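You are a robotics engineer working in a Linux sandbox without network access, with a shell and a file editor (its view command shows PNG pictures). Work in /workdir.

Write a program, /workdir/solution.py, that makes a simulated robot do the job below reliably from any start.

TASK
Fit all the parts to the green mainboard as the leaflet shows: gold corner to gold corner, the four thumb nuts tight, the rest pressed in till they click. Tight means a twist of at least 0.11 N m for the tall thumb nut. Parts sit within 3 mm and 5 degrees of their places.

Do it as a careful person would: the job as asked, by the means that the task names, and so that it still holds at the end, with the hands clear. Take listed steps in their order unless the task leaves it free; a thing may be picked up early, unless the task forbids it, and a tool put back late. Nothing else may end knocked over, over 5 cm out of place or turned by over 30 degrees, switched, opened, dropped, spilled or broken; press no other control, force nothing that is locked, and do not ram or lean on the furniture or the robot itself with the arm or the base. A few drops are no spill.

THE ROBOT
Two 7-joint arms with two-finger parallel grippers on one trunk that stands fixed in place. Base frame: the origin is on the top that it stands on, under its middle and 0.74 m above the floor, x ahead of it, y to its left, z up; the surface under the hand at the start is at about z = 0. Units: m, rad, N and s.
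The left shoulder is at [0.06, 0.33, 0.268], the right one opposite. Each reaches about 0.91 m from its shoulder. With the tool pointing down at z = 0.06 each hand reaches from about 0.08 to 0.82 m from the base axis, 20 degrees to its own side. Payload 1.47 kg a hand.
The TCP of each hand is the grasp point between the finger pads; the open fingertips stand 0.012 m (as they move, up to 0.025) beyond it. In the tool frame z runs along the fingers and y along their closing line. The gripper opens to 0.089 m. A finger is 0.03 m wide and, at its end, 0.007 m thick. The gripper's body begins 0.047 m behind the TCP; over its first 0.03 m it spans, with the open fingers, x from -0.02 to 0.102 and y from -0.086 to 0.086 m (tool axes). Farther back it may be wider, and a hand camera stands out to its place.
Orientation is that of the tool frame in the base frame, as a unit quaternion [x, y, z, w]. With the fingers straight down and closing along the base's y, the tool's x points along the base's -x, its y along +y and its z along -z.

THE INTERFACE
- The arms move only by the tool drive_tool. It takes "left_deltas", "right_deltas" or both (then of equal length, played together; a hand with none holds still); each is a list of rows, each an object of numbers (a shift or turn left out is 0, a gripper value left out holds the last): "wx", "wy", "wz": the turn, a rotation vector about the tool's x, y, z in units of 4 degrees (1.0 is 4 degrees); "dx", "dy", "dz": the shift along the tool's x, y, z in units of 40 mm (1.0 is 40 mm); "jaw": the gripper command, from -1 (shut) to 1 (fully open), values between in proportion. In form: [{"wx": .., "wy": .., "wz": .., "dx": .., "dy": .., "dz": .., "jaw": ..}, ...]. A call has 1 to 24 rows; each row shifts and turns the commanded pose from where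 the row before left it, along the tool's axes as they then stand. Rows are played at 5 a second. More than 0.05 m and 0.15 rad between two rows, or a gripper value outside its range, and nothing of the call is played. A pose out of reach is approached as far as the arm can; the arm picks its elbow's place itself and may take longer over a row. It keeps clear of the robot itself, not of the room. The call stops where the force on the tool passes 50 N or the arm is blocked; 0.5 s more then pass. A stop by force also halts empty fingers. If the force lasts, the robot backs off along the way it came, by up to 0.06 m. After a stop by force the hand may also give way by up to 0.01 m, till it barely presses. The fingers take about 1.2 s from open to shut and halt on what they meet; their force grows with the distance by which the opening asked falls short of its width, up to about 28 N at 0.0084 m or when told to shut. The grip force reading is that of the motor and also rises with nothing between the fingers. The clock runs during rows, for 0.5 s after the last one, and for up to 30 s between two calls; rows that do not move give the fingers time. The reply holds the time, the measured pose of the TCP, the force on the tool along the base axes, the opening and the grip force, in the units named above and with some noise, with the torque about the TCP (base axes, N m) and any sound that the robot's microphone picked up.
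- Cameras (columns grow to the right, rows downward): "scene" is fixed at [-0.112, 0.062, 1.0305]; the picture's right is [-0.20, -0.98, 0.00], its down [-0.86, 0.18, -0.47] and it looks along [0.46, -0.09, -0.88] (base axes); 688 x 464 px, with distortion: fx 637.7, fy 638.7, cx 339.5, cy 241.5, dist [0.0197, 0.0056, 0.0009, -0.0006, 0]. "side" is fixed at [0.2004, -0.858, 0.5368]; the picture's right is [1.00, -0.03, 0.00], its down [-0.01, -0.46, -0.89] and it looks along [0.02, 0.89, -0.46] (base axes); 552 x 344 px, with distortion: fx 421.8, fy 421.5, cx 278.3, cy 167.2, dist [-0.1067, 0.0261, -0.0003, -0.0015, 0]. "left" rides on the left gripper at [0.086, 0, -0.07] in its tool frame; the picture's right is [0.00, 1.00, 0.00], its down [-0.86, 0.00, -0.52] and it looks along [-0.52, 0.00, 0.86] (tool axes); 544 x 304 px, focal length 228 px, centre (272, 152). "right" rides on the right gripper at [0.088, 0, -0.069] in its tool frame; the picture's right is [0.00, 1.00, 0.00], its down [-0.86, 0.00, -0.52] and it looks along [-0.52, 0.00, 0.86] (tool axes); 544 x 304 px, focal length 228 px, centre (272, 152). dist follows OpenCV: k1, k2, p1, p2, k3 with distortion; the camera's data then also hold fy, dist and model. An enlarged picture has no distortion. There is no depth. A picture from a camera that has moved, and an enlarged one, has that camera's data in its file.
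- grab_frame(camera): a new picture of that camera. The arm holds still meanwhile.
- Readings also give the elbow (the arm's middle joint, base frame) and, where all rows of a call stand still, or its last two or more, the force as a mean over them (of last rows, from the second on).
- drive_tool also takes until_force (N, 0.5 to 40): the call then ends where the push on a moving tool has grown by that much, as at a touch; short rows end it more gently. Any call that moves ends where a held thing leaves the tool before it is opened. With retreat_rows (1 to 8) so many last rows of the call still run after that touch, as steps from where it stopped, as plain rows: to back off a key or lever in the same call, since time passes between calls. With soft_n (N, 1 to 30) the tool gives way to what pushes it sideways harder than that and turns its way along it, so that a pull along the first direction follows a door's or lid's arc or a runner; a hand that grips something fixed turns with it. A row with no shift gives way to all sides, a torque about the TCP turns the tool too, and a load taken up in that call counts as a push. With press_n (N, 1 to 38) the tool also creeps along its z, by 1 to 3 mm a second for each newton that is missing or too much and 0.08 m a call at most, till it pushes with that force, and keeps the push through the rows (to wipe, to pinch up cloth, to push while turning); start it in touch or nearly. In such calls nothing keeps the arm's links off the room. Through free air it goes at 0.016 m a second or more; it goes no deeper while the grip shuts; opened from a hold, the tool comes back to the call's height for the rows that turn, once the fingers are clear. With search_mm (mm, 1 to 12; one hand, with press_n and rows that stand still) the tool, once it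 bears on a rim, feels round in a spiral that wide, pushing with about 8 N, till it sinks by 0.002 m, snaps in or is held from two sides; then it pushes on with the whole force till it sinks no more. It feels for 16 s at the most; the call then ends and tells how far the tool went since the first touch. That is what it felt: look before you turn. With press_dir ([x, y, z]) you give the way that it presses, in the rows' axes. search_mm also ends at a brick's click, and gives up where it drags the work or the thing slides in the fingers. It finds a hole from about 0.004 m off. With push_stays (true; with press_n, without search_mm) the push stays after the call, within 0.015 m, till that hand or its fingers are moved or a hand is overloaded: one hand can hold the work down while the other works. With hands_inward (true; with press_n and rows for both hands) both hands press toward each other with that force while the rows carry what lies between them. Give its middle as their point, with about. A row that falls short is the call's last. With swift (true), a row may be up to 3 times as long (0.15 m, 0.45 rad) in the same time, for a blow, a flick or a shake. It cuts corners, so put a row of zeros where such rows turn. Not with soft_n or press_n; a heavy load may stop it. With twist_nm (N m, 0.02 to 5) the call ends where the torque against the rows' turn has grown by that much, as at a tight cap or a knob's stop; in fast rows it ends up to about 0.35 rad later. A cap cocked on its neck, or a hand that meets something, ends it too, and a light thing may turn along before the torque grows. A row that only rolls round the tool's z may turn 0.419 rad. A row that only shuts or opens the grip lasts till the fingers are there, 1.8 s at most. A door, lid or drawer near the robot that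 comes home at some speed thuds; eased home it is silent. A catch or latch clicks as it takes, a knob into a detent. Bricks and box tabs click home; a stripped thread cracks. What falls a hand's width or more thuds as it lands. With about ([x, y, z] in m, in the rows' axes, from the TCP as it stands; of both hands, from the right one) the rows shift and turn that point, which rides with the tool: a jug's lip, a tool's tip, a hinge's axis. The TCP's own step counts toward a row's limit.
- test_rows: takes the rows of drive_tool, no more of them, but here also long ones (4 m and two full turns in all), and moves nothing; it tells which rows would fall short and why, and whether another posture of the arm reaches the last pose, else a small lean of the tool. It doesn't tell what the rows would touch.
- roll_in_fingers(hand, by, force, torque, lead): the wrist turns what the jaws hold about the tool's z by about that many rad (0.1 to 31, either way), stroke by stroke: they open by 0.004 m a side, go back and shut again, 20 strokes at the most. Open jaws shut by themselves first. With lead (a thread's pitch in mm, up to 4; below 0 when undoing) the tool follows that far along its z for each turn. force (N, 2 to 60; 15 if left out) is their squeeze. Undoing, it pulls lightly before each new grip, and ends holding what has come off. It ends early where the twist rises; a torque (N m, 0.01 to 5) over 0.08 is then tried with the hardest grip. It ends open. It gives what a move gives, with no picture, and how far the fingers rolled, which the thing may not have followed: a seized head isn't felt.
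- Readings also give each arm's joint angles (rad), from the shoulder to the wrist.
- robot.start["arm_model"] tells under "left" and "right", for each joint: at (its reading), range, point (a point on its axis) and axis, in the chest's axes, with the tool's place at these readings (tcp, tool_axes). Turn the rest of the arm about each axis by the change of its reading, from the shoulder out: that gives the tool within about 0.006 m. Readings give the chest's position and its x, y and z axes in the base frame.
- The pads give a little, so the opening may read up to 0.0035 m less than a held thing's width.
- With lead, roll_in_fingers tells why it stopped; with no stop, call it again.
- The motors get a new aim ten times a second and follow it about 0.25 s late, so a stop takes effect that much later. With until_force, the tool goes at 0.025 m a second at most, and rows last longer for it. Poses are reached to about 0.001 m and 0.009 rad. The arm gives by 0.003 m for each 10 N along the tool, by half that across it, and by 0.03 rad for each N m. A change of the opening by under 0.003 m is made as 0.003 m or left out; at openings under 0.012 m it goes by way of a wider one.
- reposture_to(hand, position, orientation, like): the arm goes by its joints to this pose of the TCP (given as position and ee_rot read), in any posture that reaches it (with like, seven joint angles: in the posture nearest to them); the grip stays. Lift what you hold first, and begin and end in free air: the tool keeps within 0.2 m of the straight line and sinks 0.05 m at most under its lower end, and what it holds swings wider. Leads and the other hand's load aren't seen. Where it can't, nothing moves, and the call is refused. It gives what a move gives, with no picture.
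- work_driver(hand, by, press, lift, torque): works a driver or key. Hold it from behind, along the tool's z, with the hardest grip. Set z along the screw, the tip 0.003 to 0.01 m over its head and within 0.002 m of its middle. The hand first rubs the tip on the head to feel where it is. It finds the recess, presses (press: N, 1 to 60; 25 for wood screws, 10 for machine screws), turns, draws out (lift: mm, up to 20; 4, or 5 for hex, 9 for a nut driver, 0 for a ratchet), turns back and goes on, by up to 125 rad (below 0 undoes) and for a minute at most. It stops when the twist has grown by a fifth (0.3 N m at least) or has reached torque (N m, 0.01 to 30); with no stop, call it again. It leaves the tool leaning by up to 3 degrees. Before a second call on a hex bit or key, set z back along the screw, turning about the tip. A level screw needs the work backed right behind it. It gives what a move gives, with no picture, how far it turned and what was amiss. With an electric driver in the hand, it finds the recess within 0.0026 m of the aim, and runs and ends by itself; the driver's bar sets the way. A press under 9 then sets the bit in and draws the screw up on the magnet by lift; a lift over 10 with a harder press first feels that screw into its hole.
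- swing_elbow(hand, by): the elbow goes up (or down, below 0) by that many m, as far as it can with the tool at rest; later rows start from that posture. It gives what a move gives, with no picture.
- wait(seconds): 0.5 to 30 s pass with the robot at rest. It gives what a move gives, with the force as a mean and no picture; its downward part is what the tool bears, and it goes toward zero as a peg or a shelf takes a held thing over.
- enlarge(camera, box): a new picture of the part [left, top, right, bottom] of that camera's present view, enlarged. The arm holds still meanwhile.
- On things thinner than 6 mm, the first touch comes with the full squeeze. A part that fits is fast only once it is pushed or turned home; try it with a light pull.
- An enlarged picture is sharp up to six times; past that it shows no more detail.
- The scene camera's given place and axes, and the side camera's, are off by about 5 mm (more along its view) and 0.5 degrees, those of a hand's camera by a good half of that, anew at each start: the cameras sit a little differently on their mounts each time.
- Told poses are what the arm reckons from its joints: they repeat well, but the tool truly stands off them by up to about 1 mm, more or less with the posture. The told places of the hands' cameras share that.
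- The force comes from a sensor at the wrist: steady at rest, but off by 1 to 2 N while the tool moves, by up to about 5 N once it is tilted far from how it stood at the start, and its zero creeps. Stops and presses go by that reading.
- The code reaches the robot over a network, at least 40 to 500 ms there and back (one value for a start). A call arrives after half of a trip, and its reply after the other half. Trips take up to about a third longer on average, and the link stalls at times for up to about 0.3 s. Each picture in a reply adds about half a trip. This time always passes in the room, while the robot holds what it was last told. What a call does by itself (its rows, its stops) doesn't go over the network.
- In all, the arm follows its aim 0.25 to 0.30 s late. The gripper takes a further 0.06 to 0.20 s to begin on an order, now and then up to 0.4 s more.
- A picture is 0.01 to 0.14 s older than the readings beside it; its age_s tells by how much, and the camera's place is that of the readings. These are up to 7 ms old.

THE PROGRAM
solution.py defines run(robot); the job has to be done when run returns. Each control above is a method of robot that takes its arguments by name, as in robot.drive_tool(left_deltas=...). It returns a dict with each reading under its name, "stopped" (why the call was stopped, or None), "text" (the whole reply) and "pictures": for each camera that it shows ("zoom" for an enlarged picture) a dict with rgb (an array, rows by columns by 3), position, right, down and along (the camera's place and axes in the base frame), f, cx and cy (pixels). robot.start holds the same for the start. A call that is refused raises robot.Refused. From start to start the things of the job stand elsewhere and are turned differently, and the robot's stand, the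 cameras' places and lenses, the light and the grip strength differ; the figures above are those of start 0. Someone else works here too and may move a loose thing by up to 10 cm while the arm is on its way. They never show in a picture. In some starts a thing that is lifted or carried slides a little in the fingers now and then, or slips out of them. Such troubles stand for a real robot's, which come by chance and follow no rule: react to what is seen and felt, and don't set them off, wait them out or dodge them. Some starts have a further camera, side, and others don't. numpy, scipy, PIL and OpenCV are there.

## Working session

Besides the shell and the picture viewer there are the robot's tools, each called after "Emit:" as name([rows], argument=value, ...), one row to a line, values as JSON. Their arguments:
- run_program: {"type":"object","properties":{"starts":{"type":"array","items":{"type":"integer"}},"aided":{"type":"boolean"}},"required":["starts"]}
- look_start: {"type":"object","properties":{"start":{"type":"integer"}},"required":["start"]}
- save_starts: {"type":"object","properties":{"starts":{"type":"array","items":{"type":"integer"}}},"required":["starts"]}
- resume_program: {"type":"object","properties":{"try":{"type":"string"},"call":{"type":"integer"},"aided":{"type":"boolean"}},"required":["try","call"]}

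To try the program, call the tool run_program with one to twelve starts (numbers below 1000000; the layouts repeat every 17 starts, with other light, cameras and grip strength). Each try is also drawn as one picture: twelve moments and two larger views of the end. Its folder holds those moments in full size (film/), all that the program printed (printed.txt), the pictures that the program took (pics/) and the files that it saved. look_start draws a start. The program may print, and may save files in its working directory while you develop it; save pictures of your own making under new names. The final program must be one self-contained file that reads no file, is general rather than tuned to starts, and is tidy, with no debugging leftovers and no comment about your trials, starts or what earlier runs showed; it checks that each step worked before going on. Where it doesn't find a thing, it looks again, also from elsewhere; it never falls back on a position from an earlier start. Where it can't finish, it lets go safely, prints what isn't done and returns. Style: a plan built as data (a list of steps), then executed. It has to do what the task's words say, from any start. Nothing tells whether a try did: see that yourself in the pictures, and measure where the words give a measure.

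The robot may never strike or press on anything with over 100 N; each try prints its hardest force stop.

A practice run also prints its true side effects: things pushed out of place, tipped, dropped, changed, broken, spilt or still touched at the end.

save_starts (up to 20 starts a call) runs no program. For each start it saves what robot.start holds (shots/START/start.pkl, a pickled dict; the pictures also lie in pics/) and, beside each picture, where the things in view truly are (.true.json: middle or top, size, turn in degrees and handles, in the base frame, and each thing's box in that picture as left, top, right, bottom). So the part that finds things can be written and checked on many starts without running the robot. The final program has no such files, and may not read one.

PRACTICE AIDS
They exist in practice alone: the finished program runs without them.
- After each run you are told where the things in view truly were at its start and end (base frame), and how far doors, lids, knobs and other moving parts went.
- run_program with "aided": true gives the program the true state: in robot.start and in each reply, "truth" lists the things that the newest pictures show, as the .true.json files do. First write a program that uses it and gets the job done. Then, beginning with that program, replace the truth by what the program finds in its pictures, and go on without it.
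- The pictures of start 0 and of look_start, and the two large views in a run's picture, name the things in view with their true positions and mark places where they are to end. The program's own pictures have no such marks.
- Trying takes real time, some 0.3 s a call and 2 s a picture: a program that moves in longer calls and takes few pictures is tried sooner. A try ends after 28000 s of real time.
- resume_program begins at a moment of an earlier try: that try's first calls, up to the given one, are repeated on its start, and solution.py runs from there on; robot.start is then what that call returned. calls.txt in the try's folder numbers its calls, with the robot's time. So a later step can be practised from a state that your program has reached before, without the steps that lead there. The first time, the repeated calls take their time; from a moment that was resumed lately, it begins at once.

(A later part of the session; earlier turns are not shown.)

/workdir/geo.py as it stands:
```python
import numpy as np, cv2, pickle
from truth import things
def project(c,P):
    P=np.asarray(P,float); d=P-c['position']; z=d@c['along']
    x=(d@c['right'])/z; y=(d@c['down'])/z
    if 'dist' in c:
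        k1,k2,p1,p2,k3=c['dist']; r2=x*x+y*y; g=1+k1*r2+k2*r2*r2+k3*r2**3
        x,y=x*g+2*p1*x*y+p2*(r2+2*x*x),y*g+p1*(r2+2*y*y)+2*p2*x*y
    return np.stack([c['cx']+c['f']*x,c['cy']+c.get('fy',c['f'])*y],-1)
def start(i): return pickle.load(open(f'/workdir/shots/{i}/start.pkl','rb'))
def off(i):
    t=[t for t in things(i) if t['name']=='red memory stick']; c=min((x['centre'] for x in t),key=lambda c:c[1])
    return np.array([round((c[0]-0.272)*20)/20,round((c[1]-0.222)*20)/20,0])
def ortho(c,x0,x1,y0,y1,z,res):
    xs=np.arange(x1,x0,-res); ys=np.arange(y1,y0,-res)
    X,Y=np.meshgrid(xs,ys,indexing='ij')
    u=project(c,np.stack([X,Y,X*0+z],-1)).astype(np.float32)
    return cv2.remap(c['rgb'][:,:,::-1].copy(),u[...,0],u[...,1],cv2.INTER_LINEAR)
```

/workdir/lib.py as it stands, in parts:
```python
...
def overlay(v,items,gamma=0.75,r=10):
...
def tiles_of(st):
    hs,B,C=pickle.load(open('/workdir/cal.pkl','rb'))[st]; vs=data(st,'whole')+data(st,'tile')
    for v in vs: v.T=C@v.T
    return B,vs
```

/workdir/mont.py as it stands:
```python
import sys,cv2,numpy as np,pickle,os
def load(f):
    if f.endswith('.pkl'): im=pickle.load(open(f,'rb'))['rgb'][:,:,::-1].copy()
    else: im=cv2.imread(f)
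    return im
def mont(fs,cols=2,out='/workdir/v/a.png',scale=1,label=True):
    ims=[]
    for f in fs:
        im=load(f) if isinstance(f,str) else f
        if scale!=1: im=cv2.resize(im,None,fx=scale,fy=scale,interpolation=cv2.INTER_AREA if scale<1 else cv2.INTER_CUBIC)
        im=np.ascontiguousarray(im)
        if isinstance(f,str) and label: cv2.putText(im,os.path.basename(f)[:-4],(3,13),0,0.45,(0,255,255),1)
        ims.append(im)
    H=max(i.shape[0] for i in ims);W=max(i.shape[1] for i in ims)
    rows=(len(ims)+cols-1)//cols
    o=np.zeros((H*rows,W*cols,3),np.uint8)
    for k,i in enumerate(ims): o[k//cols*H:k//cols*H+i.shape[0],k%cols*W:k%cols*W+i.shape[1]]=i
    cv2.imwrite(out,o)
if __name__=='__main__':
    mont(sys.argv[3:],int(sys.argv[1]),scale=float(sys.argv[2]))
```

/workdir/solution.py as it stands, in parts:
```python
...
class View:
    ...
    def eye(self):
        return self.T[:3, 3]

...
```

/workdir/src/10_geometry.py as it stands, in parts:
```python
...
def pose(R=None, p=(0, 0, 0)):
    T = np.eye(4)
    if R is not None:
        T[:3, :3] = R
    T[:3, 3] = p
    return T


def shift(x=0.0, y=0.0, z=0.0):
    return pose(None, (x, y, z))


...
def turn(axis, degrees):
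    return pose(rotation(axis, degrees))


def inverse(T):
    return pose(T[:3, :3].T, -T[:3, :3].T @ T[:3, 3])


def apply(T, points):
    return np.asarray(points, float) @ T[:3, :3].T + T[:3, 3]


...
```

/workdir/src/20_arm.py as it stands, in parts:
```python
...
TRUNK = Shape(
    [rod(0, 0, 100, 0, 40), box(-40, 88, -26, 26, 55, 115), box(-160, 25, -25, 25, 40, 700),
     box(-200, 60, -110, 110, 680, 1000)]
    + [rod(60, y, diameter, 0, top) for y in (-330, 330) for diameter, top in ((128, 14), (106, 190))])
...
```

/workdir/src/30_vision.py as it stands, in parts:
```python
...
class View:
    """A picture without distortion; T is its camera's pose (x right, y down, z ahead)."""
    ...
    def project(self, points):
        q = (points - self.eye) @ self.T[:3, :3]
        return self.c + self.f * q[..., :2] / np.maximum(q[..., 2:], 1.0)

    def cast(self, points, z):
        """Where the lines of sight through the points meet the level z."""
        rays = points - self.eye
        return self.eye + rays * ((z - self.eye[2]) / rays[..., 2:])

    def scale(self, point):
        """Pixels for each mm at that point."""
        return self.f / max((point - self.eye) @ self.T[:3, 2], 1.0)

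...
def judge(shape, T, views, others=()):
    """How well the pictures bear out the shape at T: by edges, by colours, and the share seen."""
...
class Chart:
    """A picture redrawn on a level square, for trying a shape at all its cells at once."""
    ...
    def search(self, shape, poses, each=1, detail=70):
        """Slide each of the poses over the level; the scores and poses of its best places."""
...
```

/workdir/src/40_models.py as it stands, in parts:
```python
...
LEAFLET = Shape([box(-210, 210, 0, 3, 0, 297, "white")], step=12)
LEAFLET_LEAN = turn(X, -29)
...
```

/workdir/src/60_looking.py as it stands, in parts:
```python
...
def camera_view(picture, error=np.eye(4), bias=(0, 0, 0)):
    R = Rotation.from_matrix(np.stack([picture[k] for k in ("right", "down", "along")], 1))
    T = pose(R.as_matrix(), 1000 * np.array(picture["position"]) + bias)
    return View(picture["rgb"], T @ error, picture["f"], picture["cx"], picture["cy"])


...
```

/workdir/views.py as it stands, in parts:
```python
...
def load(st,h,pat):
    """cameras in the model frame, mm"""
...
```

View /workdir/v/b.png

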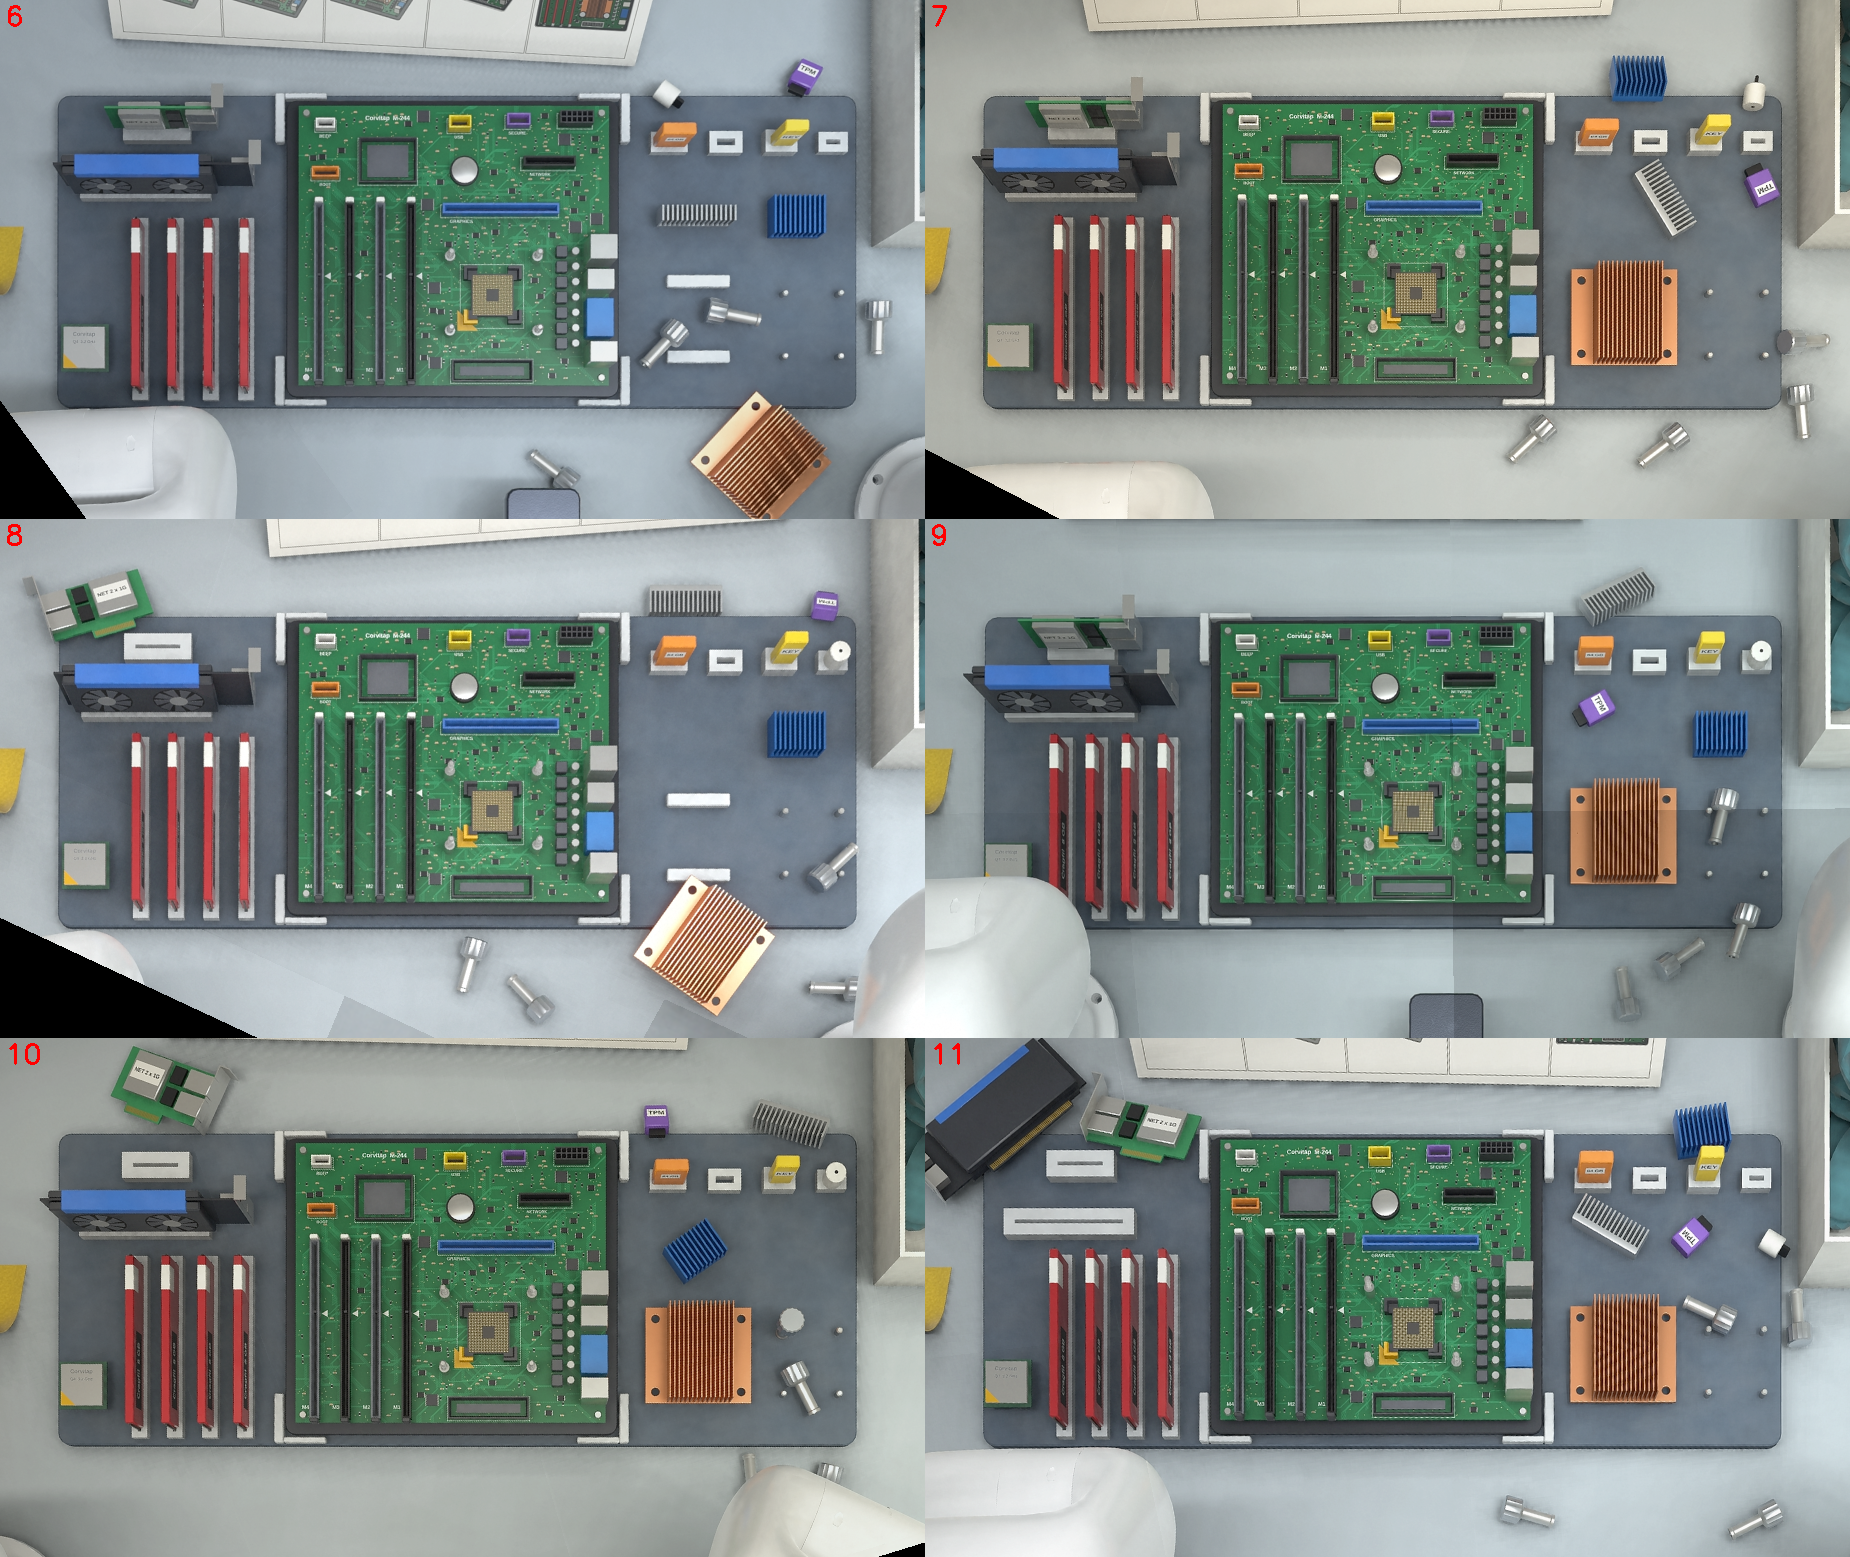

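View /workdir/v/a.png

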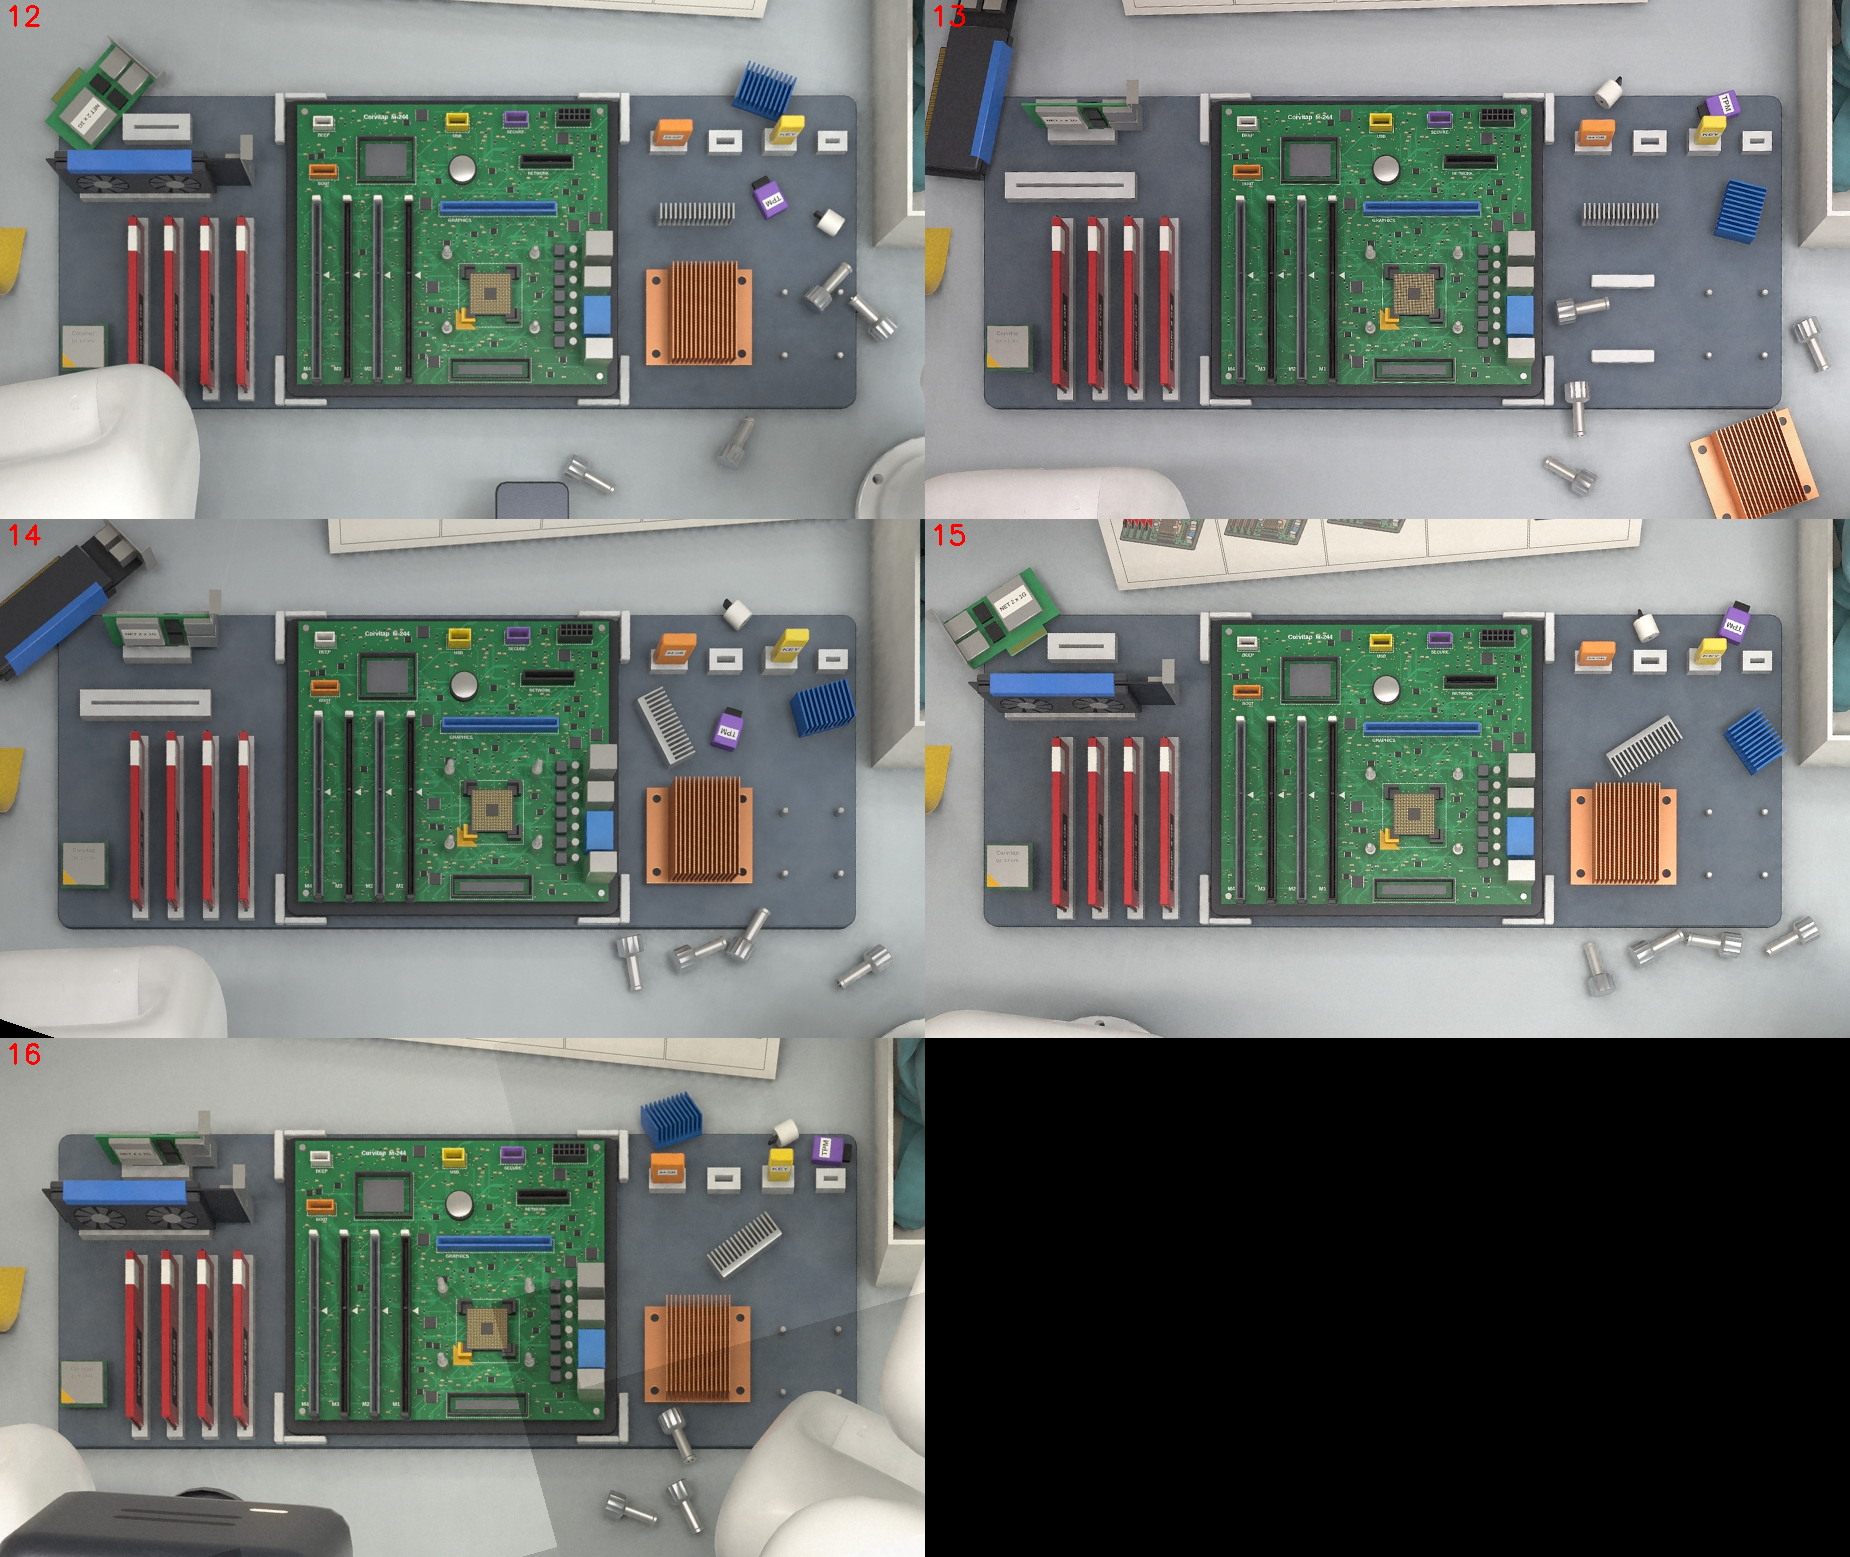

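```bash
cd /workdir && cat t_leaf.py; python3 - <<'E'
import json,glob
t=json.load(open(glob.glob('shots/0/pics/*scene.true.json')[0]))
print([k for k in t]); print(t['things'][0])
E
grep -h -i "heard\|snap" runs/009_start14/*.txt | head -5; cat dev/exp2.py | head -60; grep -n "def " dev/exp.py
```

```text
from views import *
import geo
ims=[]
for st in range(17):
    c=dict(geo.start(st)['pictures']['scene']); c['position']=W.T@(np.array(c['position'])-org(st))*1000
    for k in ('right','down','along'): c[k]=W.T@np.array(c[k])
    im=orth(c,-420,420,70,260,0,1.25); im=np.ascontiguousarray(im)
    for y in (150,): im[int((260-y)/1.25),::4]=(0,0,255)
    for x in (-150,330): im[::4,int((x+420)/1.25)]=(0,0,255)
    cv2.putText(im,str(st),(3,14),0,0.5,(0,255,255)); ims.append(im)
mont(ims,2)
['time_s', 'things']
{'name': 'copper heat sink', 'centre': [0.164, -0.264, 0.017], 'size': [0.084, 0.076, 0.029], 'yaw': 95.0, 'tilt': 8, 'foot_top_z': [-0.003, 0.037], 'box': [473, 320, 537, 379]}
   TEXT left joints allow a turn about the tool's z of: [4.014, -2.269] | heard: snap
   TEXT left joints allow a turn about the tool's z of: [4.014, -2.443] | heard: snap
   TEXT right joints allow a turn about the tool's z of: [4.189, -2.967] | heard: snap
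   TEXT right joints allow a turn about the tool's z of: [4.363, -2.967] | heard: snap
def short(s):
    keep=[l for l in s.last['text'].split('\n') if not l.startswith(('clock','left_','right_','chest'))]
    if keep: log('   TEXT',' | '.join(keep)[:900])
Ex.text=short
def origin(robot):
    c=min((t['centre'] for t in robot.start['truth'] if t['name']=='red memory stick'),key=lambda c:c[1])
    return np.array([320+round((c[0]-0.272)*20)*50,60+round((c[1]-0.222)*20)*50,0])
def go(s,h,T,step=30,still=0,tag='go',**kw):
    if not hasattr(s,'cmd'): s.cmd={}
    A=s.cmd.get(h,s.pose(h)); rows=s.rows(A,T,step)+[{}]*still
    s.last=s.r.drive_tool(**{h+'_deltas':rows},**kw); s.state(h,tag,T); s.text()
    s.cmd[h]=T if not (s.last['stopped'] or 'press_n' in kw) else s.pose(h)
Ex.go=go
_repo=Ex.repo
def repo(s,h,T,q=None):
    if not hasattr(s,'cmd'): s.cmd={}
    ok=_repo(s,h,T,q)
    if ok: s.cmd[h]=T
    return ok
Ex.repo=repo
def call(s,h,tag,n=5,**kw):
    try: s.last=s.r.drive_tool(**{h+'_deltas':[{}]*n},**kw)
    except s.r.Refused as x: log('REFUSED',kw,x); return
    s.state(h,f'{tag} {kw}'); s.text()
Ex.call=call
def truth(s,name,P):
    r=s.r.grab_frame(camera='scene')
    for t in r['truth']:
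        if name in t['name'] and np.hypot(*(1000*np.array(t['centre'])-apply(s.W,(*P,0)))[:2])<15: log('   TRUTH',apply(inverse(s.W),1000*np.array(t['centre'])),t)
Ex.truth=truth
4:def log(*a):
8:    def __init__(s,robot,org=(320,60,0)): s.r=robot; s.last=robot.start; s.W=pose(np.array([[0,1,0],[-1,0,0],[0,0,1.]]),org); s.n=0
9:    def pose(s,h): return pose(Rotation.from_quat(s.last[h+'_ee_rot']).as_matrix(),1000*np.array(s.last[h+'_position']))
10:    def q(s,h): return np.array(s.last[h+'_joint angles'])
11:    def state(s,h,tag,T=None):
15:    def text(s): log('   TEXT',repr(s.last['text'][:700]))
16:    def rows(s,A,B,step=40,ang=0.14):
22:    def go(s,h,T,step=30,still=0,tag='go',**kw):
26:    def fine(s,h,T,n=3):
31:    def jaw(s,h,w):
33:    def wait(s,h,t=0.5): s.last=s.r.wait(seconds=t); s.state(h,'wait')
34:    def best(s,h,T):
39:    def repo(s,h,T,q=None):
45:    def tool(s,x,y,z,yaw): # model frame; yaw = direction of the camera side (tool +x) in the model frame
47:    def pic(s,cam,tag,box=None):
52:    def zoom(s,cam,P,size,tag):
59:def tip(w): return -30+np.sqrt(55**2-(w/2-9)**2)
```

```bash
cd /workdir && cat > t_leaf.py <<'E'
exec(open('lib.py').read())
ims=[]
for st in range(17,34):
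    B,vs=tiles_of(st); v=vs[0]; t=time.time()
    ch=Chart(v,apply(B,(0,260,120)),330,3.0)
    res=ch.search(LEAFLET,[B@shift(0,190)@turn(Z,a)@LEAFLET_LEAN for a in range(-20,21,2)],detail=160)
    T=res[0][1]
    foot=T[:3,3]; T=pose(T[:3,:3],v.cast(foot,0))
    T=fit(LEAFLET,T,[v],(10,10,.1,.7,.1,3),(4,3,2,1.5),pivot=pose(B[:3,:3],T[:3,3]))
    M=inverse(B)@T
    print(st%17,f'{res[0][0]:.2f}',M[:3,3],Rotation.from_matrix(M[:3,:3]).as_euler('xyz',degrees=True),np.array(judge(LEAFLET,T,[v])),f'{time.time()-t:.1f}')
    ims.append(overlay(v,[(LEAFLET,T)],r=25))
mont(ims,5,scale=.55)
E
python3 t_leaf.py
```

```text
0 0.54 [ -4.82 173.96   0.01] [-28.97   0.    -0.49] [0.87 0.77 0.71] 0.1
1 0.53 [ 60.39 187.04   0.01] [-31.63   0.2    6.09] [0.78 0.82 0.77] 0.1
2 0.80 [ 13.85 168.22   0.01] [-31.26   0.22   5.81] [0.81 0.83 0.97] 0.1
3 0.46 [-40.84 156.99   0.01] [-28.51   0.04  -3.38] [0.84 0.79 0.63] 0.1
4 0.29 [  7.64 128.01   0.  ] [-28.85  -0.     0.09] [0.41 0.8  0.6 ] 0.1
5 0.39 [ 11.36 180.59   0.  ] [-28.62  -0.01   0.9 ] [0.95 0.75 0.49] 0.1
6 0.53 [-58.27 163.9    0.01] [-31.52  -0.1   -3.02] [0.84 0.81 0.7 ] 0.1
7 0.52 [-21.49 188.65   0.01] [-28.94   0.     1.79] [0.82 0.8  0.8 ] 0.1
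8 0.63 [ 62.74 202.16   0.01] [-28.53  -0.06   4.23] [0.84 0.87 1.  ] 0.1
9 0.43 [-43.68 208.63   0.  ] [-29.21   0.    -0.41] [0.98 0.8  0.52] 0.1
10 0.50 [-17.78 204.34   0.01] [-29.2    0.04   0.28] [0.66 0.76 0.75] 0.1
11 0.62 [ 18.04 172.6    0.01] [-28.73   0.01  -0.95] [0.74 0.8  0.84] 0.1
12 0.58 [ 40.49 204.57   0.01] [-28.84   0.02  -3.35] [0.86 0.82 0.77] 0.1
13 0.40 [  7.65 199.62   0.  ] [-28.6   -0.01   1.46] [0.96 0.68 0.51] 0.1
14 0.41 [110.02 199.63   0.01] [-28.93  -0.05   2.55] [0.7  0.8  0.72] 0.1
15 0.51 [  1.18 166.18   0.01] [-29.02   0.     4.88] [0.87 0.83 0.67] 0.1
16 0.54 [ 51.83 204.84   0.  ] [-28.85   0.02  -5.99] [0.7 0.7 1. ] 0.1
```

View /workdir/v/a.png

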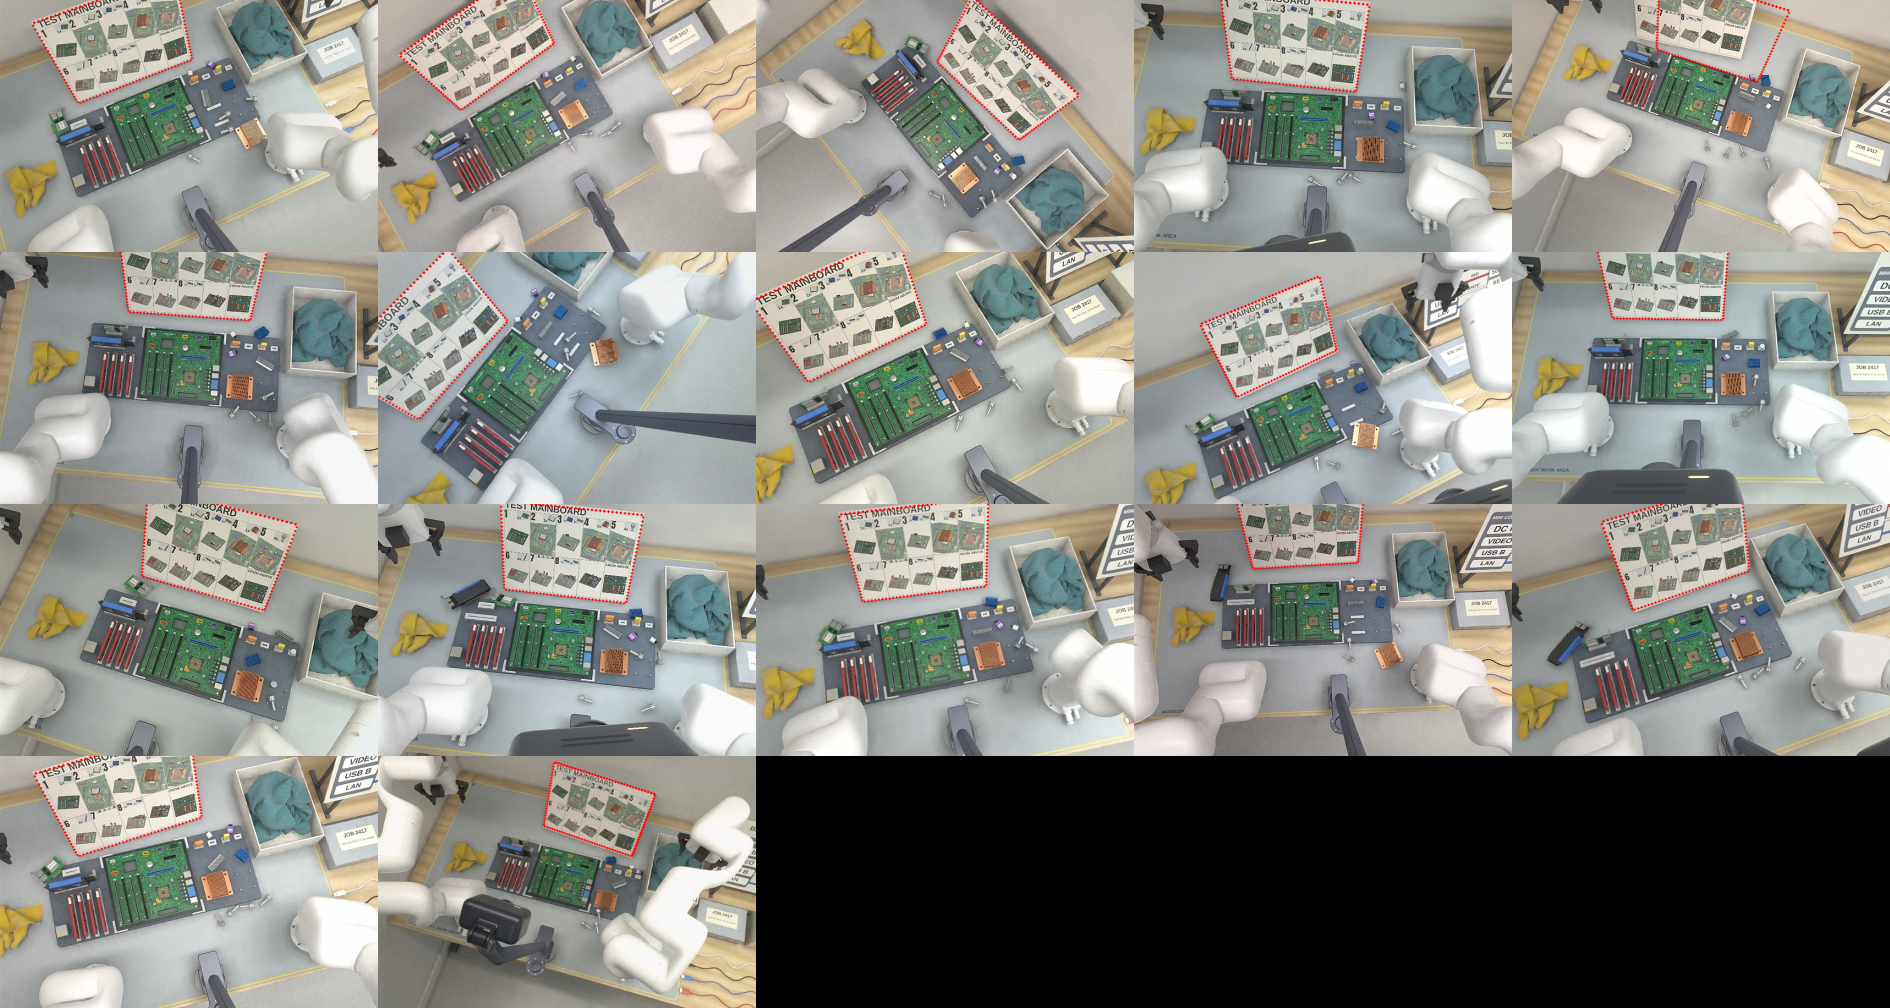

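```bash
cd /workdir && cat > t_tr.py <<'E'
exec(open('lib.py').read())
ims=[]
def crop(v,P,size,out=420):
    s=v.scale(P); k=out/(size*s); c=v.project(P)
    M=np.array([[k,0,out/2-k*c[0]],[0,k,out/2-k*c[1]]]); rgb=cv2.warpAffine(v.rgb,M,(out,out),flags=cv2.INTER_CUBIC)
    cc=M@np.r_[v.c,1]; return View(rgb,v.T,v.f*k,*cc)
if __name__=='__main__':
  for st in range(17):
    p=geo.start(st)['pictures']
    if 'side' in p and len(ims)<4:
        ims.append(overlay(crop(camera_view(p['side']),np.array([30,0,80.]),320),[(TRUNK,np.eye(4),(0,0,255),5000)],r=8))
  for st in (19,23,24,25,33,20,22,30):
    B,vs=tiles_of(st); ims.append(overlay(crop(vs[0],np.array([30,0,60.]),260),[(TRUNK,np.eye(4),(0,0,255),5000)],r=8))
  mont(ims,4)
E
python3 t_tr.py
```

```text
(no output)
```

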